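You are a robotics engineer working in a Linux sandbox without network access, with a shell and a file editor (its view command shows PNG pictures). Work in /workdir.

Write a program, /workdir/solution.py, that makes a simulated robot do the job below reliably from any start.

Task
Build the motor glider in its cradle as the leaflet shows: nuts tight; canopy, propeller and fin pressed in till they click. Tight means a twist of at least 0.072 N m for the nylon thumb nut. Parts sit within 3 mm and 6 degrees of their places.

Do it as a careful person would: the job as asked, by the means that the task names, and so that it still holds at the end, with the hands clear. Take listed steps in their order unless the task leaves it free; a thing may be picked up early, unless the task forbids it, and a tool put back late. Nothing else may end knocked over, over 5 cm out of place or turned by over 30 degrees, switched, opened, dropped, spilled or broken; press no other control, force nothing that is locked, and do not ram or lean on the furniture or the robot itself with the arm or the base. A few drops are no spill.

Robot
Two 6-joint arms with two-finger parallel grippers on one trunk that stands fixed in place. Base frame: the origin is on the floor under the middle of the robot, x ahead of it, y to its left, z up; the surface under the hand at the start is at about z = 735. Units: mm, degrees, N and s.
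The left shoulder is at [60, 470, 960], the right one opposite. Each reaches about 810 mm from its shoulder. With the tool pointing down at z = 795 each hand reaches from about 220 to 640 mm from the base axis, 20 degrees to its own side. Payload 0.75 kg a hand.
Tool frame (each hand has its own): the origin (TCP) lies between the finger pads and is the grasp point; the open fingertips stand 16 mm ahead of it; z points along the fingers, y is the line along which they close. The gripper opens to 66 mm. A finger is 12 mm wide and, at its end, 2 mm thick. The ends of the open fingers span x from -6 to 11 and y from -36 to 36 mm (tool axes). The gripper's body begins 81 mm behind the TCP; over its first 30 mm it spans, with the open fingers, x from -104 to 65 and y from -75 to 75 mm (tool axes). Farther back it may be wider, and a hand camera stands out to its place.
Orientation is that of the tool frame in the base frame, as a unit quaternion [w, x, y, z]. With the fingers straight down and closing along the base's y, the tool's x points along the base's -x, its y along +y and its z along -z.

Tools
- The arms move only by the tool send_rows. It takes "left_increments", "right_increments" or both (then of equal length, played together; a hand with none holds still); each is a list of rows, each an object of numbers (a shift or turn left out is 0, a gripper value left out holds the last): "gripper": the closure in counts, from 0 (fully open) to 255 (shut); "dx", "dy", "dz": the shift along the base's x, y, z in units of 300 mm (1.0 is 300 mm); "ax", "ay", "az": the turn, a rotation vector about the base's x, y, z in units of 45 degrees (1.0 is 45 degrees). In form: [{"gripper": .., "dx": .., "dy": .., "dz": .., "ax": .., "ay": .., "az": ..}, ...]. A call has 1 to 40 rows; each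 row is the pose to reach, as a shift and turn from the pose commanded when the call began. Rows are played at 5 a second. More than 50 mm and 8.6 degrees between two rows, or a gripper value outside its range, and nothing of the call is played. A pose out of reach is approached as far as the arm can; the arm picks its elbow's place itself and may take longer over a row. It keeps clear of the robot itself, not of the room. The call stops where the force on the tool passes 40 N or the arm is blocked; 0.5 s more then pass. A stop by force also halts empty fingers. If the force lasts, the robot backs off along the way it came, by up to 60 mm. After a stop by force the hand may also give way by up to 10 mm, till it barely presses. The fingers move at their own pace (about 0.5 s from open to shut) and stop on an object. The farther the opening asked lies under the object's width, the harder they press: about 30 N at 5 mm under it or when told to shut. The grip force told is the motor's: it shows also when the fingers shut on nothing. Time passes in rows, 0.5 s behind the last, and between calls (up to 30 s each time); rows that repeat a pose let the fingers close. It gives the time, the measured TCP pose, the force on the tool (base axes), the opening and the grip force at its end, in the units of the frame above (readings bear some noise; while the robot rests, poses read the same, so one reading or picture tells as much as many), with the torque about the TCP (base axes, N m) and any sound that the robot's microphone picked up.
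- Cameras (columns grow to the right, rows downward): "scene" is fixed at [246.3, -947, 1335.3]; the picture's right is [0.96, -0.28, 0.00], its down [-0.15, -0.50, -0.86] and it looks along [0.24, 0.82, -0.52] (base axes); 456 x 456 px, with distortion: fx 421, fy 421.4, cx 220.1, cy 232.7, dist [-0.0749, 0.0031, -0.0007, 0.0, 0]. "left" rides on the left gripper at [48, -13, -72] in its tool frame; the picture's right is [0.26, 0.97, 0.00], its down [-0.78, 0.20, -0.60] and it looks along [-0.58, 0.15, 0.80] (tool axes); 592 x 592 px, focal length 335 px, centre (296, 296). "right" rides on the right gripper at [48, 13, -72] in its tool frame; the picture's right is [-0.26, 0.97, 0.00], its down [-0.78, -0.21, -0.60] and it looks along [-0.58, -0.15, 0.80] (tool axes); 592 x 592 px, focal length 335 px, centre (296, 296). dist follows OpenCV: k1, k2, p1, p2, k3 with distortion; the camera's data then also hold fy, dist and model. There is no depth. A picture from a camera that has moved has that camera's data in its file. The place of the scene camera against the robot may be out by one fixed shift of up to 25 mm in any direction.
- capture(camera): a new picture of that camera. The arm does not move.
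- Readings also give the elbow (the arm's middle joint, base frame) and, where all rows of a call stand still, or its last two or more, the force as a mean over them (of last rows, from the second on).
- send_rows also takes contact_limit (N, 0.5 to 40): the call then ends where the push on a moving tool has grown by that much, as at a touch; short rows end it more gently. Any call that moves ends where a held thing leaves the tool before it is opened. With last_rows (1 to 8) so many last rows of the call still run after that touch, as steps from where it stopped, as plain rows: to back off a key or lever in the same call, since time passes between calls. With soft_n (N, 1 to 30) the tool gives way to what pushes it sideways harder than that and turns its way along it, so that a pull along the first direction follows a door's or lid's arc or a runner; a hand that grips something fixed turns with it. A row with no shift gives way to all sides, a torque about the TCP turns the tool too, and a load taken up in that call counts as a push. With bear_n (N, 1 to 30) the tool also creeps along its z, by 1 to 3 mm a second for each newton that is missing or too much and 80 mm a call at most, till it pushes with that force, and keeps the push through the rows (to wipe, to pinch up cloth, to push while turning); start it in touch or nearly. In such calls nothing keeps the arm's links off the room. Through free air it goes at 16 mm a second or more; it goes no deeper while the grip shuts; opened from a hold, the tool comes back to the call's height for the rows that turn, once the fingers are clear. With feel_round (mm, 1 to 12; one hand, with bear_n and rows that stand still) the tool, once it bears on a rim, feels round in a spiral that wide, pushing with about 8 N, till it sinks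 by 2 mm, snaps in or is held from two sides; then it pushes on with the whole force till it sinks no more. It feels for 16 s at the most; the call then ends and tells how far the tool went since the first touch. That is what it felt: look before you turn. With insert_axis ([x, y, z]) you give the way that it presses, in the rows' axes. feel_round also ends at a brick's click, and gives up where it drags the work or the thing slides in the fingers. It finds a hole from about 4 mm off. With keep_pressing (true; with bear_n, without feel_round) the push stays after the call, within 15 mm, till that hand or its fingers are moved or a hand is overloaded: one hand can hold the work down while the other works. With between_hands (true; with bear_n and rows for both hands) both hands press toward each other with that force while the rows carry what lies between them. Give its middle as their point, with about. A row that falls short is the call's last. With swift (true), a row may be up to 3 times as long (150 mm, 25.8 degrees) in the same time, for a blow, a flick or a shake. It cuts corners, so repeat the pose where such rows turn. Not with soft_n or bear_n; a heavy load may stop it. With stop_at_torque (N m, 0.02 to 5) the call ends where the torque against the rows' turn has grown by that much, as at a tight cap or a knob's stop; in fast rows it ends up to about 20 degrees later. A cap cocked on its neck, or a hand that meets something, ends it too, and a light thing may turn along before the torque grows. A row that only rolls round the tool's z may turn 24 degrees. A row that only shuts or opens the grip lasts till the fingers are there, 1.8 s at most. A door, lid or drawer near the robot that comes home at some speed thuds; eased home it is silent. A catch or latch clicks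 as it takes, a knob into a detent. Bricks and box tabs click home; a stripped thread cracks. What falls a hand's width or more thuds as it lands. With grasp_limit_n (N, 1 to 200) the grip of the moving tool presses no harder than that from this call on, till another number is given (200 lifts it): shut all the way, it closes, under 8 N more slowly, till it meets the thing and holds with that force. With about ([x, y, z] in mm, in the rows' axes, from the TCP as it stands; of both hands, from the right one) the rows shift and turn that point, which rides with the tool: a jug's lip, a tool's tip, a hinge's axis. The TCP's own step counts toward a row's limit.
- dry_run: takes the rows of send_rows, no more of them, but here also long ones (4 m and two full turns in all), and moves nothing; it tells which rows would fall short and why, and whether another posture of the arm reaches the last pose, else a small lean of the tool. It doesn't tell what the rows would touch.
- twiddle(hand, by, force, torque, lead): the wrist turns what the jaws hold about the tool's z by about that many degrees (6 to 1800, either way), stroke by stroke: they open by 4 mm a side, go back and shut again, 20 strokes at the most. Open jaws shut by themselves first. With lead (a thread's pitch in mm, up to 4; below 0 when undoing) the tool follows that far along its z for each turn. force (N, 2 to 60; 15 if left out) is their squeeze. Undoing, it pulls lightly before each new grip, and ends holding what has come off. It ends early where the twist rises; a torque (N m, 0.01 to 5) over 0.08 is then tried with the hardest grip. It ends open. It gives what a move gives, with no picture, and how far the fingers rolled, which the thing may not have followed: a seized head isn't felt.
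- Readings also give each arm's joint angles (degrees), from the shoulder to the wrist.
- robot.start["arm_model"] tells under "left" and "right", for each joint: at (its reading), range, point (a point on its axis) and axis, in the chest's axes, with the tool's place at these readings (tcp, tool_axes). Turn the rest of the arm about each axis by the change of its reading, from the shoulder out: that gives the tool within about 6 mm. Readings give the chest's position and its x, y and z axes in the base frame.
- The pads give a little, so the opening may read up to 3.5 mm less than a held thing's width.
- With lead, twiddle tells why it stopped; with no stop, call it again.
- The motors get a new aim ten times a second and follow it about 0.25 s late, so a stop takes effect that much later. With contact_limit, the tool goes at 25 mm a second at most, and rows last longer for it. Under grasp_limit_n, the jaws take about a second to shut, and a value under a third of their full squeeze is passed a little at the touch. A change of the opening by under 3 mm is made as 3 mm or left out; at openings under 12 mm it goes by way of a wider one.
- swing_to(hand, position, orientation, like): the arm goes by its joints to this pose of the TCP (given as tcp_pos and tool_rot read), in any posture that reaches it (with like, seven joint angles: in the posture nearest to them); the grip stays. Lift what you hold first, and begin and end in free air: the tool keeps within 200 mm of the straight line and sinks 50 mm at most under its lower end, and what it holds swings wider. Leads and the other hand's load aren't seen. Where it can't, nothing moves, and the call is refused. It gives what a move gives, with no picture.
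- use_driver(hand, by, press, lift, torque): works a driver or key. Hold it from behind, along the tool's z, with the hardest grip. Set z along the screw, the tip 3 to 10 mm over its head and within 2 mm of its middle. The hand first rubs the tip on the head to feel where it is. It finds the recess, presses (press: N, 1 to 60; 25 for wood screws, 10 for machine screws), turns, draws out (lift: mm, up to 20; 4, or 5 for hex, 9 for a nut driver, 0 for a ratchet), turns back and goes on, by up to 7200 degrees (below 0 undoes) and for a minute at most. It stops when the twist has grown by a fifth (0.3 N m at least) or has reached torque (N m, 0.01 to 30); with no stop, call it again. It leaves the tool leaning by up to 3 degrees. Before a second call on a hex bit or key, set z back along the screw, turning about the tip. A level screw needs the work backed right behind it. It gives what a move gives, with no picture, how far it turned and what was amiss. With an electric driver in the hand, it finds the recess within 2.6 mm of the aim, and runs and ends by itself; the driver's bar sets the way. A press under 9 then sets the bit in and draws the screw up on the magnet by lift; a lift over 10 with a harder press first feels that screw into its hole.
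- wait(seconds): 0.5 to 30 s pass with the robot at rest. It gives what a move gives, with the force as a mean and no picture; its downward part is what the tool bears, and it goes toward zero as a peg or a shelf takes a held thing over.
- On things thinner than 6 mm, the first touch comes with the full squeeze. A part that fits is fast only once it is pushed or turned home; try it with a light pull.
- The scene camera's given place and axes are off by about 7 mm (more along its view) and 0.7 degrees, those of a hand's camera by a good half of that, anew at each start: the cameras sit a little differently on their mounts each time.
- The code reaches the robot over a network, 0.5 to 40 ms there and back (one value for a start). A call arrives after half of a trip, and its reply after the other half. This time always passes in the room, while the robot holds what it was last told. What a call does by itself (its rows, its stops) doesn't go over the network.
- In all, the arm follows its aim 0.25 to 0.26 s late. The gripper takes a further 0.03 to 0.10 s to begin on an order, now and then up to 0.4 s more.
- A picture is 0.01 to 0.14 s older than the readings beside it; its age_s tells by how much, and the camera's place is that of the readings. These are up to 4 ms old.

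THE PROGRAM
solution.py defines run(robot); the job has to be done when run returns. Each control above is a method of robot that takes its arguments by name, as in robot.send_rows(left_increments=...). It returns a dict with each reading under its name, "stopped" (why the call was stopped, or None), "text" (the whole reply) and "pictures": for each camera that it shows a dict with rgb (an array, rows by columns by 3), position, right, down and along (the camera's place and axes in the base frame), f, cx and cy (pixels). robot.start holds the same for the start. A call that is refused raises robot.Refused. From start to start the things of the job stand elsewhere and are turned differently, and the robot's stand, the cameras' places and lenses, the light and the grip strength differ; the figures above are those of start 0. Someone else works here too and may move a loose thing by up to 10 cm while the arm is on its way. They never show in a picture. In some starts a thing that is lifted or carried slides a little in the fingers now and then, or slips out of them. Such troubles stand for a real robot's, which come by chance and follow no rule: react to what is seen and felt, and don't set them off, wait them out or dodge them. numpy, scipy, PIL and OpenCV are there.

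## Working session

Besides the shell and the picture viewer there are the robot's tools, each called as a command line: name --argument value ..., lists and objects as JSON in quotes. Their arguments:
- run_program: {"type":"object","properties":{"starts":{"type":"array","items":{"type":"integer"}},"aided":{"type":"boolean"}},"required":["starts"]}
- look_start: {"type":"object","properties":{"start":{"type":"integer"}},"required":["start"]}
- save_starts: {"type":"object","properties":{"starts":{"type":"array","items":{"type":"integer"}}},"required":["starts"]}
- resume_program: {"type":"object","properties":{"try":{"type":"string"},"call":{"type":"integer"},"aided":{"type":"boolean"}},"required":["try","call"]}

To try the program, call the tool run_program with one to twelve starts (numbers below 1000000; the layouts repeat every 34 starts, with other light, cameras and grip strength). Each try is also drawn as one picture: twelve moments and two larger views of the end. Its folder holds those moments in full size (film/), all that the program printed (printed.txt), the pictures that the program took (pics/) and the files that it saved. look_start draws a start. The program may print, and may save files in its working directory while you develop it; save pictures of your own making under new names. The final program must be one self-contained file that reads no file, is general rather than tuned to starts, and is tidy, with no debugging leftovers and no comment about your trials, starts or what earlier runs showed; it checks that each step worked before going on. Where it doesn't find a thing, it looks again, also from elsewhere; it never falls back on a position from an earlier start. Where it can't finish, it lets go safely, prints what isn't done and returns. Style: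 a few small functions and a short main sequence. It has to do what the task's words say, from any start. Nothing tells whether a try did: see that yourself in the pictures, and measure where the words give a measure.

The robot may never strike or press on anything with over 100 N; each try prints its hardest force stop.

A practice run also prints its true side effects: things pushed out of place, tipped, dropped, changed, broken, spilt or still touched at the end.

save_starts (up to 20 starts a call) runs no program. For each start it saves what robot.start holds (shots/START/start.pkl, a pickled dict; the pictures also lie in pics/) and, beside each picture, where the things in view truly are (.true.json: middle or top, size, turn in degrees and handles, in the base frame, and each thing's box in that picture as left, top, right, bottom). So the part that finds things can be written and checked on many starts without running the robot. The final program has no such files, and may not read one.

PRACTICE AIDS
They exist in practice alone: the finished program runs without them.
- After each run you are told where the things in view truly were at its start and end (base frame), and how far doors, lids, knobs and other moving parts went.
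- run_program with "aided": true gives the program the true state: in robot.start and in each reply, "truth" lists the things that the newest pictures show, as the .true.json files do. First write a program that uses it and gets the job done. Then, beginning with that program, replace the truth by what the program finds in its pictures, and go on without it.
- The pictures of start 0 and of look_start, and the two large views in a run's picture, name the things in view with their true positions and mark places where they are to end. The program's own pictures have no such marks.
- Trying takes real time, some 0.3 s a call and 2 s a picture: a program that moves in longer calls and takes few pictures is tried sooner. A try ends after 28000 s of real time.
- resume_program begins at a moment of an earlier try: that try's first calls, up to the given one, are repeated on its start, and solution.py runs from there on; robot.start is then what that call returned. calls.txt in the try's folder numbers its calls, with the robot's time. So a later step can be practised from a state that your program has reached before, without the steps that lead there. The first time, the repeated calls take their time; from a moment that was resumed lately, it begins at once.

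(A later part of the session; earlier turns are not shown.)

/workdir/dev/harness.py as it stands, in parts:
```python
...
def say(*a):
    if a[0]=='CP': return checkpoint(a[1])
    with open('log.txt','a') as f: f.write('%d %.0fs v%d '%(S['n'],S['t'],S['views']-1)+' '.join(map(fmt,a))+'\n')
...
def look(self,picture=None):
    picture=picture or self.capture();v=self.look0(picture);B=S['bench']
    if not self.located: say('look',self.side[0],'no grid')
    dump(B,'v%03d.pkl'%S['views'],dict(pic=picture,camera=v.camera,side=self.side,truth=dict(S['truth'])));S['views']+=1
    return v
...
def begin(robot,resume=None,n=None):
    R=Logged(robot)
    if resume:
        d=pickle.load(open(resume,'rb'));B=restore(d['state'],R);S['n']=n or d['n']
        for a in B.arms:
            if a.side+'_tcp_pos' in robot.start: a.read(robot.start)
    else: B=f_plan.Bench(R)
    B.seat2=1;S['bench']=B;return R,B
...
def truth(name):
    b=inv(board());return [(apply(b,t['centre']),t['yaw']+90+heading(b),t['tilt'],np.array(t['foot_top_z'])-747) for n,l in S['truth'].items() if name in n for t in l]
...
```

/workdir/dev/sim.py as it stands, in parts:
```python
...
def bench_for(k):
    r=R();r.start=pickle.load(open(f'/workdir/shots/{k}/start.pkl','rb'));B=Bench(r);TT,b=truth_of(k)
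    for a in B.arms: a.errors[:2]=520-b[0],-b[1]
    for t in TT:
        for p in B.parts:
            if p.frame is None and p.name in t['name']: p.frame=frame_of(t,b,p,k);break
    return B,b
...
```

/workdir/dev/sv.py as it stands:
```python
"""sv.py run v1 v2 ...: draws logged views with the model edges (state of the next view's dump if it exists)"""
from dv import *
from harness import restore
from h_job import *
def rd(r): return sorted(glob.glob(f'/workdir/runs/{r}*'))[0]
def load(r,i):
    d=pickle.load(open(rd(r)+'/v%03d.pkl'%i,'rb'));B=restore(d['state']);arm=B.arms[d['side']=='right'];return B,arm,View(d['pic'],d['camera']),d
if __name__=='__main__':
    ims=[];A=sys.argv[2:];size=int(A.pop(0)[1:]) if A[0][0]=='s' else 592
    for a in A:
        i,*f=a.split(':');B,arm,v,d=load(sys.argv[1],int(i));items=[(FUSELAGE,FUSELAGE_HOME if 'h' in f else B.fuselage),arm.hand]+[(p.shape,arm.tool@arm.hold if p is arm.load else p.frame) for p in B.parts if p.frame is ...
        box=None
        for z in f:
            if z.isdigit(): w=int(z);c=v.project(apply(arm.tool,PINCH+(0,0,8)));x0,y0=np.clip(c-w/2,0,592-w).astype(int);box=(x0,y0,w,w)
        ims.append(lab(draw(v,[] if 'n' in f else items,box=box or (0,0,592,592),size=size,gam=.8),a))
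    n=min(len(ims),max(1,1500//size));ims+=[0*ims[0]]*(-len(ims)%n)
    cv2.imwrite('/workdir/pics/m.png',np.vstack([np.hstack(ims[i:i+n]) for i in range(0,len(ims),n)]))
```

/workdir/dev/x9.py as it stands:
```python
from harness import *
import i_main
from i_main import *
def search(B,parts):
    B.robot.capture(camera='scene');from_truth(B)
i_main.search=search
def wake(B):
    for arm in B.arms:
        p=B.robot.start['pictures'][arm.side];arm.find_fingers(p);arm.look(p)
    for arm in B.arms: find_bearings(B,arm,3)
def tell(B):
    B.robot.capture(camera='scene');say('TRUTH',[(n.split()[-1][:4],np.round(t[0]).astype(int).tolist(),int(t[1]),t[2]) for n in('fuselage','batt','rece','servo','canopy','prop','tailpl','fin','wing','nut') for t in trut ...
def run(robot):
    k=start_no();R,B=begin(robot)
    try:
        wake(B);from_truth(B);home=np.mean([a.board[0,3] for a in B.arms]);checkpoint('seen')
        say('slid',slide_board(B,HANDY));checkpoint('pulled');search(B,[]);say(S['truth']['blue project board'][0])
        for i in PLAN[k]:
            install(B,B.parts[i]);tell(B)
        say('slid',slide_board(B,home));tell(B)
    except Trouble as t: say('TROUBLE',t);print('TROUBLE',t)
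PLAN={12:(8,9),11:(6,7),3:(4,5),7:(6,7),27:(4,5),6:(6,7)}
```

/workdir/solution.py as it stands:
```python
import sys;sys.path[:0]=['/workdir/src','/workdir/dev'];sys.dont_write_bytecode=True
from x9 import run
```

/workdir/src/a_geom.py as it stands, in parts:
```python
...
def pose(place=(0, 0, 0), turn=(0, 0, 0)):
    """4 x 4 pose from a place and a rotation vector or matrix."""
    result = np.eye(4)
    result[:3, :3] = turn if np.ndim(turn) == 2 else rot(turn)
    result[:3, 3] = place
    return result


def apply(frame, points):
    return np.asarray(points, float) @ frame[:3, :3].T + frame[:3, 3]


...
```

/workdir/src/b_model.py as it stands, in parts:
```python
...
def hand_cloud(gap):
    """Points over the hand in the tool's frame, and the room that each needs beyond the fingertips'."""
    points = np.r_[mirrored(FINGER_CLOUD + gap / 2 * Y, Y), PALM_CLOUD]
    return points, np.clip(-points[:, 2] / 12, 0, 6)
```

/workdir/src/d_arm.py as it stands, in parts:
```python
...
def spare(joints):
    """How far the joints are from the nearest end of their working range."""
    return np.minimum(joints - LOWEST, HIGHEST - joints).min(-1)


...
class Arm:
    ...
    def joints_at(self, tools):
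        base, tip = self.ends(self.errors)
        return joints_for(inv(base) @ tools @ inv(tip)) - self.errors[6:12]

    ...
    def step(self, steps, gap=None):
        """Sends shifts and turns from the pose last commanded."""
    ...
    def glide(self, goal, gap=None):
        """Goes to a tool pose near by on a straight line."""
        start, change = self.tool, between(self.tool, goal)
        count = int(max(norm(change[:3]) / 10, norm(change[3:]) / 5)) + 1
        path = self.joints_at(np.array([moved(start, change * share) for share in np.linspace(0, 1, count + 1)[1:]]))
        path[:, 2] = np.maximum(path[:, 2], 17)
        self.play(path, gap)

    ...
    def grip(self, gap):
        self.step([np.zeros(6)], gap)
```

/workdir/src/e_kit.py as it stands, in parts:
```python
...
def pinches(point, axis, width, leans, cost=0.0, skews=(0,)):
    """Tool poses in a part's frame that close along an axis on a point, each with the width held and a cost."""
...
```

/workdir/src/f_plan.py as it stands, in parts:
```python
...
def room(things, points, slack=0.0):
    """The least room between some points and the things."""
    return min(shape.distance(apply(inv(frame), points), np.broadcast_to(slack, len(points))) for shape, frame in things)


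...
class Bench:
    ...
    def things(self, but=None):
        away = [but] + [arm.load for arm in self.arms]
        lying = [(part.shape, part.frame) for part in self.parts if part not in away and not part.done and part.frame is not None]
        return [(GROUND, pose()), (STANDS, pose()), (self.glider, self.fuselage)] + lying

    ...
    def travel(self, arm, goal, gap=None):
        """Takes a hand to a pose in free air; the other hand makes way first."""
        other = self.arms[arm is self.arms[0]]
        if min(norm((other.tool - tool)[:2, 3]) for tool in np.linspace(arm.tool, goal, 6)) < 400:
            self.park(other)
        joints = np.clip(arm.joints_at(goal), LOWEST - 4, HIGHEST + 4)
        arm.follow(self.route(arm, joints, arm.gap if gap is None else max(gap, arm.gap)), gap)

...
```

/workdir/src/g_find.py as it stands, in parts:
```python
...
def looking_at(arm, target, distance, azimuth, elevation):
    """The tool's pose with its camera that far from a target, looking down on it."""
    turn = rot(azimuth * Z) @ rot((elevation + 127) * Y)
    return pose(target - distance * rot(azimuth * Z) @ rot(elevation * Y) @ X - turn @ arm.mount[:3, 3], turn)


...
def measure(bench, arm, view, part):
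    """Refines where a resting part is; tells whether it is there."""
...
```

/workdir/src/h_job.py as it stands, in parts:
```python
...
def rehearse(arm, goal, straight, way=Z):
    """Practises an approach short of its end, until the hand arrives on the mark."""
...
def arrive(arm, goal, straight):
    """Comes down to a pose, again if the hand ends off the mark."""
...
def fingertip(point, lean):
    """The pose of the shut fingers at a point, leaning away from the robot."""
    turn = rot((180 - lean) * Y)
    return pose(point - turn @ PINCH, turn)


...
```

run_program --starts '[12,11,3,7,27,6]' --aided true

```text
start 12: the program ran to its end; ended at 21 s after 14 calls; force stops 0; side effects: none; picture: runs/038_start12/film.png
truly, at the start (base frame, mm): slim battery middle [570.0, 227.0, 757.0], turned 99.0 degrees; glider receiver middle [644.0, 411.0, 757.0], turned -14.0 degrees; tail servo middle [519.0, -136.0, 760.0], turned -105.0 degrees; tail servo middle [473.0, -438.0, 760.0], turned -106.0 degrees; glider wing middle [440.0, -20.0, 769.0], turned 0.0 degrees; glider tailplane middle [575.0, -304.0, 759.0], turned -90.0 degrees; glider canopy middle [651.0, 158.0, 759.0], turned 92.0 degrees; nylon thumb nut middle [703.0, 398.0, 753.0], turned 34.0 degrees; glider fin middle [655.0, -408.0, 789.0], turned -90.0 degrees; glider propeller middle [557.0, 361.0, 768.0], turned -180.0 degrees; glider fuselage middle [570.0, -24.0, 815.0], turned -90.0 degrees; blue project board middle [555.0, -20.0, 771.0], turned -90.0 degrees
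truly, at the end (base frame, mm): slim battery middle [570.0, 227.0, 757.0], turned 99.0 degrees; glider receiver middle [644.0, 411.0, 757.0], turned -14.0 degrees; tail servo middle [519.0, -136.0, 760.0], turned -105.0 degrees; tail servo middle [473.0, -438.0, 760.0], turned -106.0 degrees; glider wing middle [440.0, -20.0, 769.0], turned 0.0 degrees; glider tailplane middle [575.0, -304.0, 759.0], turned -90.0 degrees; glider canopy middle [651.0, 158.0, 759.0], turned 92.0 degrees; nylon thumb nut middle [703.0, 398.0, 753.0], turned 34.0 degrees; glider propeller middle [557.0, 361.0, 768.0], turned -180.0 degrees; glider fuselage middle [570.0, -24.0, 815.0], turned -90.0 degrees; blue project board middle [555.0, -20.0, 771.0], turned -90.0 degrees; carbon arm middle [299.0, 684.0, 952.0], turned 3.0 degrees; racing drone middle [508.0, 781.0, 963.0], turned -2.0 degrees
TROUBLE there is no free place to touch the board

start 11: the program ran to its end; ended at 20 s after 13 calls; force stops 0; side effects: none; picture: runs/038_start11/film.png
truly, at the start (base frame, mm): slim battery middle [466.0, 348.0, 757.0], turned 122.0 degrees; glider receiver middle [643.0, 236.0, 757.0], turned 51.0 degrees; tail servo middle [459.0, -469.0, 760.0], turned -128.0 degrees; tail servo middle [438.0, -335.0, 760.0], turned -105.0 degrees; glider wing middle [440.0, -20.0, 769.0], turned 0.0 degrees; glider tailplane middle [575.0, -304.0, 759.0], turned -90.0 degrees; glider canopy middle [749.0, 373.0, 759.0], turned -164.0 degrees; nylon thumb nut middle [656.0, 285.0, 753.0], turned 54.0 degrees; nylon thumb nut middle [725.0, -430.0, 753.0], turned 57.0 degrees; glider fin middle [655.0, -408.0, 789.0], turned -90.0 degrees; glider propeller middle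 [557.0, 361.0, 768.0], turned -180.0 degrees; glider fuselage middle [570.0, -24.0, 815.0], turned -90.0 degrees; blue project board middle [555.0, -20.0, 771.0], turned -90.0 degrees
truly, at the end (base frame, mm): slim battery middle [466.0, 348.0, 757.0], turned 122.0 degrees; glider receiver middle [643.0, 236.0, 757.0], turned 51.0 degrees; tail servo middle [459.0, -469.0, 760.0], turned -128.0 degrees; tail servo middle [438.0, -335.0, 760.0], turned -105.0 degrees; glider wing middle [440.0, -20.0, 769.0], turned 0.0 degrees; glider tailplane middle [575.0, -304.0, 759.0], turned -90.0 degrees; glider canopy middle [749.0, 373.0, 759.0], turned -164.0 degrees; nylon thumb nut middle [656.0, 285.0, 753.0], turned 54.0 degrees; nylon thumb nut middle [725.0, -430.0, 753.0], turned 57.0 degrees; glider fin middle [655.0, -408.0, 789.0], turned -90.0 degrees; glider propeller middle [557.0, 361.0, 768.0], turned -180.0 degrees; carbon arm middle [299.0, 684.0, 952.0], turned 3.0 degrees; glider fuselage middle [570.0, -24.0, 815.0], turned -90.0 degrees; blue project board middle [555.0, -20.0, 771.0], turned -90.0 degrees; racing drone middle [508.0, 781.0, 963.0], turned -2.0 degrees
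TROUBLE there is no free place to touch the board

start 3: the program ran to its end; ended at 20 s after 13 calls; force stops 0; side effects: none; picture: runs/038_start3/film.png
truly, at the start (base frame, mm): slim battery middle [534.0, 296.0, 757.0], turned -26.0 degrees; glider receiver middle [701.0, 365.0, 757.0], turned 109.0 degrees; tail servo middle [535.0, -372.0, 760.0], turned -40.0 degrees; tail servo middle [522.0, -201.0, 760.0], turned 33.0 degrees; glider wing middle [440.0, -20.0, 769.0], turned 0.0 degrees; glider tailplane middle [575.0, -304.0, 759.0], turned -90.0 degrees; glider canopy middle [594.0, 207.0, 759.0], turned -170.0 degrees; nylon thumb nut middle [636.0, 384.0, 753.0], turned 153.0 degrees; nylon thumb nut middle [639.0, -74.0, 753.0], turned -139.0 degrees; glider fin middle [655.0, -408.0, 789.0], turned -90.0 degrees; glider propeller middle [557.0, 361.0, 768.0], turned -180.0 degrees; glider fuselage middle [570.0, -24.0, 815.0], turned -90.0 degrees; blue project board middle [555.0, -20.0, 771.0], turned -90.0 degrees
truly, at the end (base frame, mm): slim battery middle [534.0, 296.0, 757.0], turned -26.0 degrees; glider receiver middle [701.0, 365.0, 757.0], turned 109.0 degrees; tail servo middle [535.0, -372.0, 760.0], turned -40.0 degrees; glider wing middle [440.0, -20.0, 769.0], turned 0.0 degrees; glider tailplane middle [575.0, -304.0, 759.0], turned -90.0 degrees; glider canopy middle [594.0, 207.0, 759.0], turned -170.0 degrees; nylon thumb nut middle [636.0, 384.0, 753.0], turned 153.0 degrees; nylon thumb nut middle [639.0, -74.0, 753.0], turned -139.0 degrees; glider fin middle [655.0, -408.0, 789.0], turned -90.0 degrees; glider propeller middle [557.0, 361.0, 768.0], turned -180.0 degrees; glider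 fuselage middle [570.0, -24.0, 815.0], turned -90.0 degrees; carbon arm middle [299.0, 684.0, 952.0], turned 3.0 degrees; blue project board middle [555.0, -20.0, 771.0], turned -90.0 degrees; drone prop middle [696.0, 709.0, 953.0], turned -7.0 degrees; racing drone middle [508.0, 781.0, 963.0], turned -2.0 degrees
TROUBLE there is no free place to touch the board

start 7: the program ran to its end; ended at 98 s after 50 calls; force stops 0; side effects: gl tail is still touched; pb glider is still touched; picture: runs/038_start7/film.png
truly, at the start (base frame, mm): slim battery middle [469.0, 41.0, 757.0], turned -103.0 degrees; glider receiver middle [564.0, 410.0, 757.0], turned 140.0 degrees; tail servo middle [399.0, -322.0, 760.0], turned 123.0 degrees; tail servo middle [420.0, -411.0, 760.0], turned -13.0 degrees; glider wing middle [390.0, -20.0, 769.0], turned 0.0 degrees; glider tailplane middle [525.0, -304.0, 759.0], turned -90.0 degrees; glider canopy middle [571.0, 259.0, 759.0], turned -141.0 degrees; nylon thumb nut middle [662.0, 352.0, 753.0], turned 113.0 degrees; nylon thumb nut middle [593.0, -69.0, 753.0], turned -76.0 degrees; glider fin middle [605.0, -408.0, 789.0], turned -90.0 degrees; glider propeller middle [507.0, 361.0, 768.0], turned -180.0 degrees; glider fuselage middle [520.0, -24.0, 815.0], turned -90.0 degrees; blue project board middle [505.0, -20.0, 771.0], turned -90.0 degrees
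truly, at the end (base frame, mm): slim battery middle [425.0, 41.0, 757.0], turned -104.0 degrees; glider receiver middle [523.0, 410.0, 757.0], turned 139.0 degrees; tail servo middle [352.0, -322.0, 760.0], turned 123.0 degrees; tail servo middle [373.0, -411.0, 760.0], turned -13.0 degrees; glider wing middle [345.0, -19.0, 769.0], turned 0.0 degrees; glider tailplane middle [472.0, -200.0, 818.0], turned -89.0 degrees; glider canopy middle [529.0, 259.0, 759.0], turned -141.0 degrees; nylon thumb nut middle [621.0, 351.0, 753.0], turned 112.0 degrees; nylon thumb nut middle [548.0, -70.0, 753.0], turned -77.0 degrees; glider fin middle [548.0, -408.0, 789.0], turned -90.0 degrees; glider propeller middle [461.0, 360.0, 768.0], turned 180.0 degrees; blue project board middle [456.0, -20.0, 771.0], turned -90.0 degrees; glider fuselage middle [470.0, -24.0, 815.0], turned -91.0 degrees
TROUBLE the tailplane has slipped out

start 27: the program ran to its end; ended at 21 s after 13 calls; force stops 0; side effects: none; picture: runs/038_start27/film.png
truly, at the start (base frame, mm): slim battery middle [559.0, 392.0, 757.0], turned -54.0 degrees; glider receiver middle [703.0, 524.0, 757.0], turned -59.0 degrees; tail servo middle [433.0, -345.0, 760.0], turned -169.0 degrees; tail servo middle [451.0, -182.0, 760.0], turned -118.0 degrees; glider wing middle [440.0, 80.0, 769.0], turned 0.0 degrees; glider tailplane middle [575.0, -204.0, 759.0], turned -90.0 degrees; glider canopy middle [616.0, 333.0, 759.0], turned 2.0 degrees; nylon thumb nut middle [636.0, 150.0, 753.0], turned 37.0 degrees; nylon thumb nut middle [629.0, -79.0, 753.0], turned -134.0 degrees; glider fin middle [655.0, -308.0, 789.0], turned -90.0 degrees; glider propeller middle [557.0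, 461.0, 768.0], turned -180.0 degrees; glider fuselage middle [570.0, 76.0, 815.0], turned -90.0 degrees; blue project board middle [555.0, 80.0, 771.0], turned -90.0 degrees
truly, at the end (base frame, mm): slim battery middle [559.0, 392.0, 757.0], turned -54.0 degrees; glider receiver middle [703.0, 524.0, 757.0], turned -59.0 degrees; tail servo middle [433.0, -345.0, 760.0], turned -169.0 degrees; tail servo middle [451.0, -182.0, 760.0], turned -118.0 degrees; glider wing middle [440.0, 80.0, 769.0], turned 0.0 degrees; glider tailplane middle [575.0, -204.0, 759.0], turned -90.0 degrees; glider canopy middle [616.0, 333.0, 759.0], turned 2.0 degrees; nylon thumb nut middle [629.0, -79.0, 753.0], turned -134.0 degrees; glider fin middle [655.0, -308.0, 789.0], turned -90.0 degrees; glider propeller middle [557.0, 461.0, 768.0], turned -180.0 degrees; carbon arm middle [299.0, 784.0, 952.0], turned 3.0 degrees; glider fuselage middle [570.0, 76.0, 815.0], turned -90.0 degrees; blue project board middle [555.0, 80.0, 771.0], turned -90.0 degrees; racing drone middle [508.0, 881.0, 963.0], turned -2.0 degrees
TROUBLE there is no free place to touch the board

start 6: the program ran to its end; ended at 33 s after 21 calls; force stops 0; side effects: gl tail is still touched; picture: runs/038_start6/film.png
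truly, at the start (base frame, mm): slim battery middle [423.0, 212.0, 757.0], turned -67.0 degrees; glider receiver middle [529.0, 69.0, 757.0], turned -49.0 degrees; tail servo middle [407.0, -199.0, 760.0], turned -68.0 degrees; tail servo middle [312.0, -448.0, 760.0], turned 48.0 degrees; glider wing middle [340.0, -70.0, 769.0], turned 0.0 degrees; glider tailplane middle [475.0, -354.0, 759.0], turned -90.0 degrees; glider canopy middle [519.0, 189.0, 759.0], turned 94.0 degrees; nylon thumb nut middle [557.0, 301.0, 753.0], turned -88.0 degrees; glider fin middle [555.0, -458.0, 789.0], turned -90.0 degrees; glider propeller middle [457.0, 311.0, 768.0], turned -180.0 degrees; glider fuselage middle [470.0, -74.0, 815.0], turned -90.0 degrees; blue project board middle [455.0, -70.0, 771.0], turned -90.0 degrees
truly, at the end (base frame, mm): slim battery middle [423.0, 212.0, 757.0], turned -67.0 degrees; glider receiver middle [529.0, 69.0, 757.0], turned -49.0 degrees; tail servo middle [407.0, -199.0, 760.0], turned -68.0 degrees; tail servo middle [312.0, -448.0, 760.0], turned 48.0 degrees; glider wing middle [340.0, -70.0, 769.0], turned 0.0 degrees; glider tailplane middle [475.0, -356.0, 759.0], turned -90.0 degrees; glider canopy middle [519.0, 189.0, 759.0], turned 94.0 degrees; nylon thumb nut middle [557.0, 301.0, 753.0], turned -88.0 degrees; glider fin middle [555.0, -458.0, 789.0], turned -90.0 degrees; glider propeller middle [457.0, 311.0, 768.0], turned -180.0 degrees; blue project board middle [455.0, -70.0, 771.0], turned -90.0 degrees; glider fuselage middle [470.0, -74.0, 815.0], turned -90.0 degrees; carbon arm middle [199.0, 634.0, 952.0], turned 3.0 degrees; racing drone middle [408.0, 731.0, 963.0], turned -2.0 degrees
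TROUBLE stopped in row 1 (right hand): the held thing left the tool; the commanded pose is now the measured one
```

```bash
cd /workdir; dev/lg 038_start7 60; dev/lg 038_start6 12; cd dev; cat > t9.py <<'E'
from sim import *
from h_job import *
for k in (12,27):
    B,b=bench_for(k);cloud,slack=hand_cloud(0)
    for arm,side in zip(B.arms,(1,-1)):
        for y in range(220,446,30):
            out=[]
            for lean in range(15,50,5):
                tool=fingertip(np.array([217,side*y,-12.]),lean)
                out.append('%d:%.0f/%.0f'%(lean,min(spare(arm.joints_at(pose(s)@tool)) for s in (25*Z,-111*X)),room(B.things()[1:],apply(tool,cloud),slack)))
            print(k,side*y,*out)
E
python t9.py
```

```text
13 v7 CHECKPOINT seen 13
13 v7 board [516.22 -20.73 749.15] [499.04 -18.8 747.37] -0.03 0.18
16 v8 rehearsed [ 0.76 2.06 4.27 0.35 -0.15 -0.35]
17 v8 rehearsed [-0.47 -0.05 -0.97 0.17 -0.03 0.18]
19 v8 look r no grid
20 v9 rehearsed [-0.17 2.7 2.88 -0.07 -0.26 0.11]
21 v9 rehearsed [ 0.06 0.18 0.29 0.04 -0.04 0.25]
24 v9 look l no grid
28 v12 board [466.92 -21. 748.33] [450.6 -18.89 747.66] -0.45 -0.33
28 v12 slid True
28 v12 CHECKPOINT pulled 28
29 v12 {'name': 'blue project board', 'centre': [456.0, -20.0, 771.0], 'size': [900.0, 390.0, 72.0], 'yaw': -90.0, 'tilt': 0, 'foot_top_z': [735.0, 80
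29 v12 PLAN tailplane right 11 True 0.00 0.00 [ 15. -176. 64.]
31 v13 measure tailplane 289 289 [ 4.08 0.14 0.14 -0.03 0.09 0.29]
32 v13 rehearsed [-0.26 1.32 1.51 0.16 -0.34 -0.18]
33 v14 measure tailplane 348 348 [-0. -0.12 -0.07 0.08 -0.04 0. ]
34 v14 arrived [-2.85 -0.62 -1.54 -0.44 0.55 -0.22] [-2.1 -0.7 1.1]
35 v14 arrived [ 2.1 0.54 1.52 0.24 -0.39 0.35] [-1.4 0.3 0.6]
36 v14 arrived [-0.16 0.33 0.16 0.12 -0.16 -0.23] [-1.5 -0.3 1.1]
38 v14 gripped 48.00 4.10 59.00 [-0.3 -0.21 -0.82] [-2.4 -0.6 1.6]
39 v15 load tailplane [(293, 351)] [ 1.58 -0.22 -0.17 1.9 0.35 -0.72]
42 v16 load tailplane [(217, 351), (218, 351)] [-0.04 -0.01 0.15 0.43 -0.56 -0.07]
42 v16 glider 137 137 [ 0.73 -0.14 -0.01 0.01 -0.5 -0.03]
42 v16 offset 44.69 [ 5.62 43.91 0. ] [-0.66 -1.22 0.22]
43 v16 rehearsed [-0.09 3.73 4.21 0.37 -0.36 -0.58]
44 v16 rehearsed [-0.31 -0.49 -0.13 -0.05 0.1 0.23]
45 v17 load tailplane [(239, 351), (240, 350)] [-0.04 0.07 -0.17 0.35 0.28 0.12]
45 v17 glider 48 48 [ 0.58 -0.14 0.03 0. -0.08 -0.06]
45 v17 offset 10.85 [-0.36 -0.3 0. ] [-0.36 0.02 0.14]
45 v17 CHECKPOINT over6 45
46 v17 peck -0.35 [-0.53 -1.05 0. ] [-2.4 -2. 1.8]
47 v17 peck -0.04 [-0.42 0.95 0. ] [-0.8 0.6 0.7]
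48 v18 load tailplane [(38, 344), (252, 324)] [ 4.57 0.28 0.79 0.78 28.74 -1.86]
48 v18 glider 47 47 [-0.97 0.05 -2.66 0.28 0.07 -0.13]
48 v18 offset 8.70 [ 0.67 -0.06 0. ] [-0.24 28.43 3.22]
49 v18 peck -0.01 [ 2.36 -3.55 0. ] [-2.6 0. 5.7]
50 v19 TROUBLE the tailplane has slipped out
13 v7 board [462.54 -63.08 751.75] [453.46 -69.38 748.07] 0.51 0.14
13 v7 slid True
13 v7 CHECKPOINT pulled 13
14 v7 {'name': 'blue project board', 'centre': [455.0, -70.0, 771.0], 'size': [900.0, 390.0, 72.0], 'yaw': -90.0, 'tilt': 0, 'foot_top_z': [735.0, 807
14 v7 PLAN tailplane right 11 True 0.00 0.00 [ 15. -176. 64.]
16 v8 measure tailplane 293 293 [-0.01 0.19 0.15 -0.02 0.09 -0.01]
17 v8 rehearsed [ 1.28 3.87 2.87 -0.19 -0.35 -0.53]
18 v8 rehearsed [ 0.09 -0.3 -0.68 0.04 -0.01 0.15]
19 v9 measure tailplane 350 350 [-0.02 -0.09 -0.05 0.07 -0.03 -0. ]
20 v9 arrived [-1.32 -0.67 0.49 -0. 0.07 0.09] [-2.2 -0.7 1. ]
21 v9 !! stopped in row 1 (right hand): the held thing left the tool; the commanded pose is now the measured one {}
21 v9 TROUBLE stopped in row 1 (right hand): the held thing left the tool; the commanded pose is now the measured one
12 220 15:-16/25 20:-16/25 25:-16/24 30:-16/14 35:-16/4 40:-16/-6 45:-17/-16
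12 250 15:-16/25 20:-16/25 25:-16/25 30:-16/19 35:-16/9 40:-16/-1 45:-17/-6
12 280 15:-16/25 20:-16/25 25:-16/25 30:-16/25 35:-16/23 40:-16/23 45:-11/23
12 310 15:-16/25 20:-16/25 25:-16/25 30:-16/25 35:-16/25 40:-14/25 45:-5/25
12 340 15:-16/25 20:-16/25 25:-16/25 30:-16/25 35:-16/25 40:-6/25 45:-2/24
12 370 15:-16/25 20:-16/25 25:-16/25 30:-16/24 35:-11/19 40:-3/15 45:-1/13
12 400 15:-16/25 20:-16/25 25:-16/23 30:-16/18 35:-7/11 40:-3/2 45:-3/-2
12 430 15:-16/25 20:-16/25 25:-16/24 30:-16/19 35:-5/11 40:-6/2 45:-5/-2
12 -220 15:-16/25 20:-16/25 25:-16/25 30:-16/25 35:-16/25 40:-16/25 45:-17/22
12 -250 15:-16/25 20:-16/25 25:-16/24 30:-16/19 35:-16/11 40:-16/1 45:-9/-3
12 -280 15:-16/25 20:-16/25 25:-16/24 30:-16/17 35:-16/11 40:-10/1 45:-4/-8
12 -310 15:-16/25 20:-16/25 25:-16/24 30:-16/17 35:-16/11 40:-5/1 45:-1/-8
12 -340 15:-16/23 20:-16/16 25:-16/10 30:-16/5 35:-9/1 40:-2/-2 45:-2/-6
12 -370 15:-16/23 20:-16/16 25:-16/10 30:-16/5 35:-6/1 40:-4/-5 45:-4/-8
12 -400 15:-16/23 20:-16/16 25:-16/10 30:-16/5 35:-4/1 40:-6/-5 45:-6/-8
12 -430 15:-16/23 20:-16/16 25:-16/10 30:-16/5 35:-3/1 40:-8/-5 45:-11/-8
27 220 15:-16/25 20:-16/25 25:-16/25 30:-16/18 35:-16/8 40:-10/-2 45:-4/-10
27 250 15:-16/25 20:-16/25 25:-16/25 30:-16/18 35:-16/8 40:-5/-2 45:-1/-10
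27 280 15:-16/25 20:-16/25 25:-16/25 30:-16/18 35:-9/8 40:-2/-2 45:-2/-9
27 310 15:-16/25 20:-16/25 25:-16/25 30:-16/25 35:-6/16 40:-4/9 45:-4/4
27 340 15:-16/25 20:-16/25 25:-16/25 30:-16/25 35:-4/25 40:-6/25 45:-6/24
27 370 15:-16/25 20:-16/25 25:-16/25 30:-16/25 35:-3/25 40:-8/23 45:-11/16
27 400 15:-16/25 20:-16/23 25:-16/18 30:-16/13 35:-3/10 40:-9/7 45:-20/3
27 430 15:-16/25 20:-16/21 25:-16/16 30:-16/11 35:-4/5 40:-7/0 45:-6/-4
27 -220 15:-16/25 20:-16/25 25:-16/25 30:-16/25 35:-16/25 40:-16/25 45:-17/22
27 -250 15:-16/25 20:-16/25 25:-16/24 30:-16/19 35:-16/11 40:-16/1 45:-17/-3
27 -280 15:-16/25 20:-16/25 25:-16/24 30:-16/17 35:-16/11 40:-16/1 45:-17/-8
27 -310 15:-16/25 20:-16/25 25:-16/24 30:-16/17 35:-16/11 40:-16/1 45:-17/-8
27 -340 15:-16/23 20:-16/16 25:-16/10 30:-16/5 35:-16/1 40:-16/-2 45:-11/-6
27 -370 15:-16/23 20:-16/16 25:-16/10 30:-16/5 35:-16/1 40:-14/-5 45:-5/-8
27 -400 15:-16/23 20:-16/16 25:-16/10 30:-16/5 35:-16/1 40:-6/-5 45:-2/-8
27 -430 15:-16/23 20:-16/16 25:-16/10 30:-16/5 35:-11/1 40:-3/-5 45:-1/-8
```

```bash
cd /workdir/dev; python sv.py 038_start7 s500 13 15 16 17 18 19
```

```text
(no output)
```

View /workdir/pics/m.png

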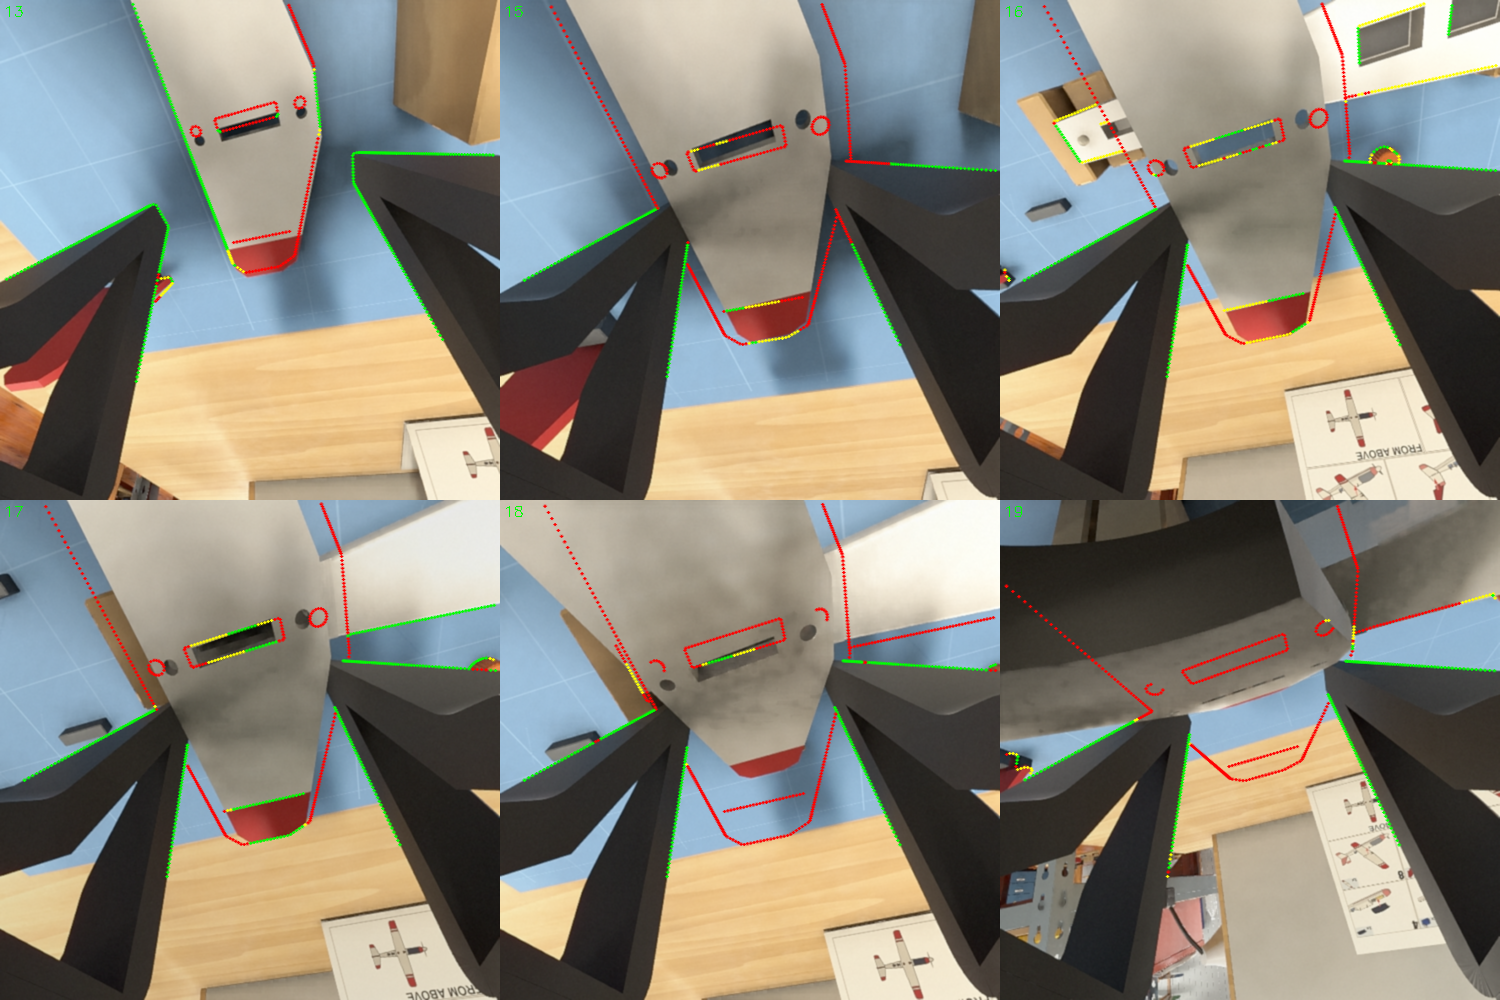

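```bash
cd /workdir; cat > dev/x7.py <<'E'
from x9 import *
def run(robot):
    R,B=begin(robot,'/workdir/runs/038_start6/cp_pulled.pkl');arm=B.arms[1];part=B.parts[6]
    for t,az,el in (((5,-205,40),0,35),((5,-205,40),50,35)):
        B.travel(arm,looking_at(arm,np.array(t),150,az,el),66);arm.look()
    for x,z in ((0,-1),(0,-6),(18,-6),(30,-6)):
        hold=pinches((x,0,z),Y,59,[0])[0][0]
        B.travel(arm,pose(30*Z)@part.frame@hold,66);measure(B,arm,arm.look(),part);rehearse(arm,pose(14*Z)@part.frame@hold,12);arrive(arm,part.frame@hold,12);out=[]
        for g in (60,57,54,51,48,44,38,0):
            try: arm.step([np.zeros(6)]*2,g)
            except Trouble as t: out.append('POP');break
            out.append((g,arm.gap,arm.squeeze))
        say(x,z,out);arm.look();arm.grip(66);say(truth('tailpl'));arm.glide(pose(30*Z)@arm.tool)
E
sed -i 's/from x[0-9]* import/from x7 import/' solution.py
```

```text
(no output)
```

resume_program --try "038_start6" --call 13 --aided true

```text
start 6: the program ran to its end; ended at 101 s after 52 calls; force stops 0; side effects: none; picture: runs/039_start6/film.png
truly, at the start (base frame, mm): slim battery middle [423.0, 212.0, 757.0], turned -67.0 degrees; glider receiver middle [529.0, 69.0, 757.0], turned -49.0 degrees; tail servo middle [407.0, -199.0, 760.0], turned -68.0 degrees; tail servo middle [312.0, -448.0, 760.0], turned 48.0 degrees; glider wing middle [340.0, -70.0, 769.0], turned 0.0 degrees; glider tailplane middle [475.0, -354.0, 759.0], turned -90.0 degrees; glider canopy middle [519.0, 189.0, 759.0], turned 94.0 degrees; nylon thumb nut middle [557.0, 301.0, 753.0], turned -88.0 degrees; glider fin middle [555.0, -458.0, 789.0], turned -90.0 degrees; glider propeller middle [457.0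, 311.0, 768.0], turned -180.0 degrees; glider fuselage middle [470.0, -74.0, 815.0], turned -90.0 degrees; blue project board middle [455.0, -70.0, 771.0], turned -90.0 degrees
truly, at the end (base frame, mm): slim battery middle [423.0, 212.0, 757.0], turned -67.0 degrees; glider receiver middle [529.0, 69.0, 757.0], turned -49.0 degrees; tail servo middle [407.0, -199.0, 760.0], turned -68.0 degrees; tail servo middle [312.0, -448.0, 760.0], turned 48.0 degrees; glider wing middle [340.0, -70.0, 769.0], turned 0.0 degrees; glider tailplane middle [472.0, -354.0, 759.0], turned -86.0 degrees; glider canopy middle [519.0, 189.0, 759.0], turned 94.0 degrees; nylon thumb nut middle [557.0, 301.0, 753.0], turned -89.0 degrees; glider fin middle [555.0, -458.0, 789.0], turned -90.0 degrees; glider propeller middle [457.0, 311.0, 768.0], turned -180.0 degrees; blue project board middle [455.0, -70.0, 771.0], turned -90.0 degrees; glider fuselage middle [470.0, -74.0, 815.0], turned -90.0 degrees; carbon arm middle [199.0, 634.0, 952.0], turned 3.0 degrees; racing drone middle [408.0, 731.0, 963.0], turned -2.0 degrees
```

```bash
cd /workdir; W=260 dev/lg 039_start6 60 | grep -v rehears; cd dev; python sv.py 039_start6 s500 0:n 1:n 3:n 5:n 7:n 9:n
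```

```text
19 v2 measure tailplane 337 337 [ 0.02 0.18 0.08 -0.15 0.08 -0.03]
22 v2 arrived [-1.21 0.18 -0.18 0.09 0.19 0.16] [-1.5 -0.5 1. ]
25 v2 !! stopped in row 2 (right hand): the held thing left the tool; the commanded pose is now the measured one {}
25 v2 0 -1 [(60, 60.0, 0.1), (57, 55.9, 1.5), 'POP']
27 v3 [(([ 20., -285., 12.]), (0.0), 0, ([10., 15.]))]
30 v4 measure tailplane 339 339 [-0.12 -0.11 0.04 -0.07 0.01 -0.08]
33 v4 arrived [ 0.34 0.42 -0.18 0.24 0.04 0.13] [-1.3 -0.5 0.7]
36 v4 !! stopped in row 2 (right hand): the held thing left the tool; the commanded pose is now the measured one {}
36 v4 0 -6 [(60, 60.0, 0.0), (57, 55.9, 1.0), 'POP']
38 v5 [(([ 20., -285., 12.]), (0.0), 0, ([10., 15.]))]
41 v6 measure tailplane 324 324 [ 0.17 -0.11 -0.04 0.06 -0. 0.07]
44 v6 arrived [-1.91 -0.26 -1.18 -0.03 -0.06 -0.12] [-1.8 -0.7 0.2]
45 v6 arrived [ 1.19 0.35 1.62 -0.03 -0.06 -0.11] [-2. -0.3 1.4]
46 v6 arrived [-0.91 -0.06 -1.58 -0.03 -0.06 -0.12] [-2.4 -0.4 0.8]
50 v6 !! stopped in row 2 (right hand): the held thing left the tool; the commanded pose is now the measured one {}
50 v6 18 -6 [(60, 60.0, 0.1), (57, 55.4, 1.7), (54, 54.5, 1.3), 'POP']
52 v7 [(([ 18., -286., 12.]), (3.0), 0, ([10., 15.]))]
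55 v8 measure tailplane 311 311 [-1.79 -1.5 -0.06 0.06 -0.05 2.7 ]
58 v8 arrived [-0.38 -0.3 0.04 -0.1 0.35 0.28] [-2.2 -0.7 0.7]
62 v8 !! stopped in row 2 (right hand): the held thing left the tool; the commanded pose is now the measured one {}
62 v8 30 -6 [(60, 60.0, 0.1), (57, 57.0, 0.1), (54, 54.1, 0.1), 'POP']
64 v9 [(([ 17., -284., 12.]), (4.0), 0, ([10., 15.]))]
```

View /workdir/pics/m.png

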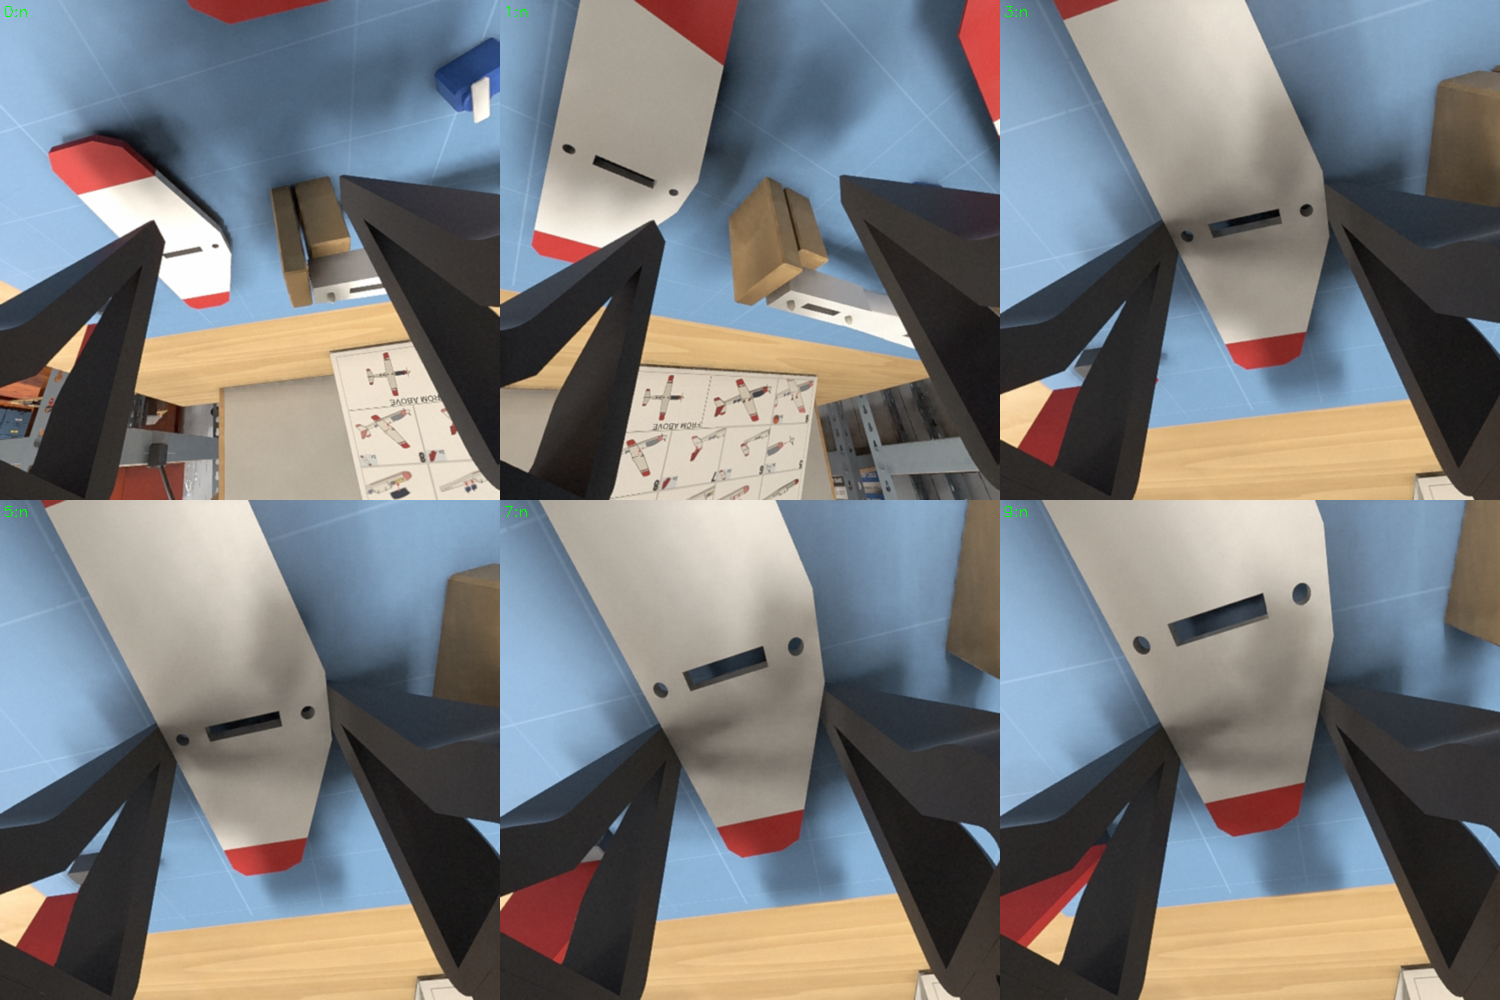

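```bash
cd /workdir; cat > dev/x7.py <<'E'
from x9 import *
def run(robot):
    R,B=begin(robot,'/workdir/runs/038_start6/cp_pulled.pkl');arm=B.arms[1];part=B.parts[6]
    for x,z in ((0,0.5),(0,-6),(18,-6)):
        hold=pinches((x,0,z),Y,59,[0])[0][0]
        B.travel(arm,pose(30*Z)@part.frame@hold,66);measure(B,arm,arm.look(),part);rehearse(arm,pose(14*Z)@part.frame@hold,12);arrive(arm,part.frame@hold,12);out=[]
        for g in (54,50,46,42,38,32,0):
            for _ in range(2):
                try: arm.step([np.zeros(6)]*2,g);break
                except Trouble as t: out.append('!')
            out.append((g,arm.gap,arm.squeeze))
            if g in(46,0): arm.look();out.append(truth('tailpl')[0][2:])
        say(x,z,out);arm.grip(66);say(truth('tailpl'));arm.glide(pose(30*Z)@arm.tool)
E
```

```text
(no output)
```

resume_program --try "038_start6" --call 13 --aided true

```text
start 6: the program ran to its end; ended at 99 s after 61 calls; force stops 0; side effects: none; picture: runs/040_start6/film.png
truly, at the start (base frame, mm): slim battery middle [423.0, 212.0, 757.0], turned -67.0 degrees; glider receiver middle [529.0, 69.0, 757.0], turned -49.0 degrees; tail servo middle [407.0, -199.0, 760.0], turned -68.0 degrees; tail servo middle [312.0, -448.0, 760.0], turned 48.0 degrees; glider wing middle [340.0, -70.0, 769.0], turned 0.0 degrees; glider tailplane middle [475.0, -354.0, 759.0], turned -90.0 degrees; glider canopy middle [519.0, 189.0, 759.0], turned 94.0 degrees; nylon thumb nut middle [557.0, 301.0, 753.0], turned -88.0 degrees; glider fin middle [555.0, -458.0, 789.0], turned -90.0 degrees; glider propeller middle [457.0, 311.0, 768.0], turned -180.0 degrees; glider fuselage middle [470.0, -74.0, 815.0], turned -90.0 degrees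; blue project board middle [455.0, -70.0, 771.0], turned -90.0 degrees
truly, at the end (base frame, mm): slim battery middle [423.0, 212.0, 757.0], turned -67.0 degrees; glider receiver middle [529.0, 69.0, 757.0], turned -49.0 degrees; tail servo middle [407.0, -199.0, 760.0], turned -68.0 degrees; tail servo middle [312.0, -448.0, 760.0], turned 48.0 degrees; glider wing middle [340.0, -70.0, 769.0], turned 0.0 degrees; glider tailplane middle [473.0, -362.0, 759.0], turned -84.0 degrees; glider canopy middle [519.0, 189.0, 759.0], turned 93.0 degrees; nylon thumb nut middle [557.0, 301.0, 753.0], turned -88.0 degrees; glider fin middle [555.0, -458.0, 789.0], turned -90.0 degrees; glider propeller middle [457.0, 311.0, 768.0], turned -180.0 degrees; blue project board middle [455.0, -70.0, 771.0], turned -90.0 degrees; glider fuselage middle [470.0, -74.0, 815.0], turned -90.0 degrees; carbon arm middle [199.0, 634.0, 952.0], turned 3.0 degrees; racing drone middle [408.0, 731.0, 963.0], turned -2.0 degrees
```

```bash
cd /workdir; W=360 dev/lg 040_start6 90 | grep -v -E 'rehears|!!'; cd dev; python sv.py 040_start6 s400 1:n 4:n 7:n 2:n 5:n 8:n
```

```text
15 v0 measure tailplane 332 332 [ 0.01 0.17 0.08 -0.1 0.09 -0.03]
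18 v0 arrived [-0.14 -0.21 1.23 0.04 0.03 0.07] [-0.9 -0.2 0.3]
30 v2 0 0.50 ['!', (54, 52.7, 2.0), '!', (50, 42.8, 8.1), (46, 47.1, 4.5), (0, ([10., 15.])), '!', (42, 41.2, 10.2), (38, 40.5, 11.4), (32, 36.6, 21.8), (0, 35.0, 28.3), (0, ([10., 15.]))]
31 v2 [(([ 20., -286., 12.]), (0.0), 0, ([10., 15.]))]
34 v3 measure tailplane 326 326 [-0.47 -1.62 0.08 -0.01 0.02 0.08]
37 v3 arrived [-0.56 0.29 0.37 0.08 0.03 0.1 ] [-0.6 0.3 1. ]
51 v5 0 -6 ['!', (54, 52.9, 2.0), '!', (50, 49.0, 3.8), '!', (46, 46.9, 4.3), (0, ([10., 15.])), '!', (42, 43.5, 7.2), '!', (38, 40.5, 12.1), (32, 36.3, 21.8), (0, 35.0, 28.7), (0, ([10., 15.]))]
52 v5 [(([ 21., -289., 12.]), (0.0), 0, ([10., 15.]))]
55 v6 measure tailplane 329 329 [ 1.62 -2.54 -0.06 0.08 0.01 0.36]
58 v6 arrived [-0.46 -0.01 -0.59 -0.08 -0.23 -0.56] [-1.2 0.1 1.1]
72 v8 18 -6 ['!', (54, 54.3, 1.5), '!', (50, 48.3, 3.2), '!', (46, 46.9, 4.5), (0, ([10., 15.])), '!', (42, 43.7, 6.7), '!', (38, 40.0, 10.2), (32, 35.9, 20.5), (0, 34.3, 27.9), (0, ([10., 16.]))]
73 v8 [(([ 18., -292., 12.]), (6.0), 0, ([10., 15.]))]
```

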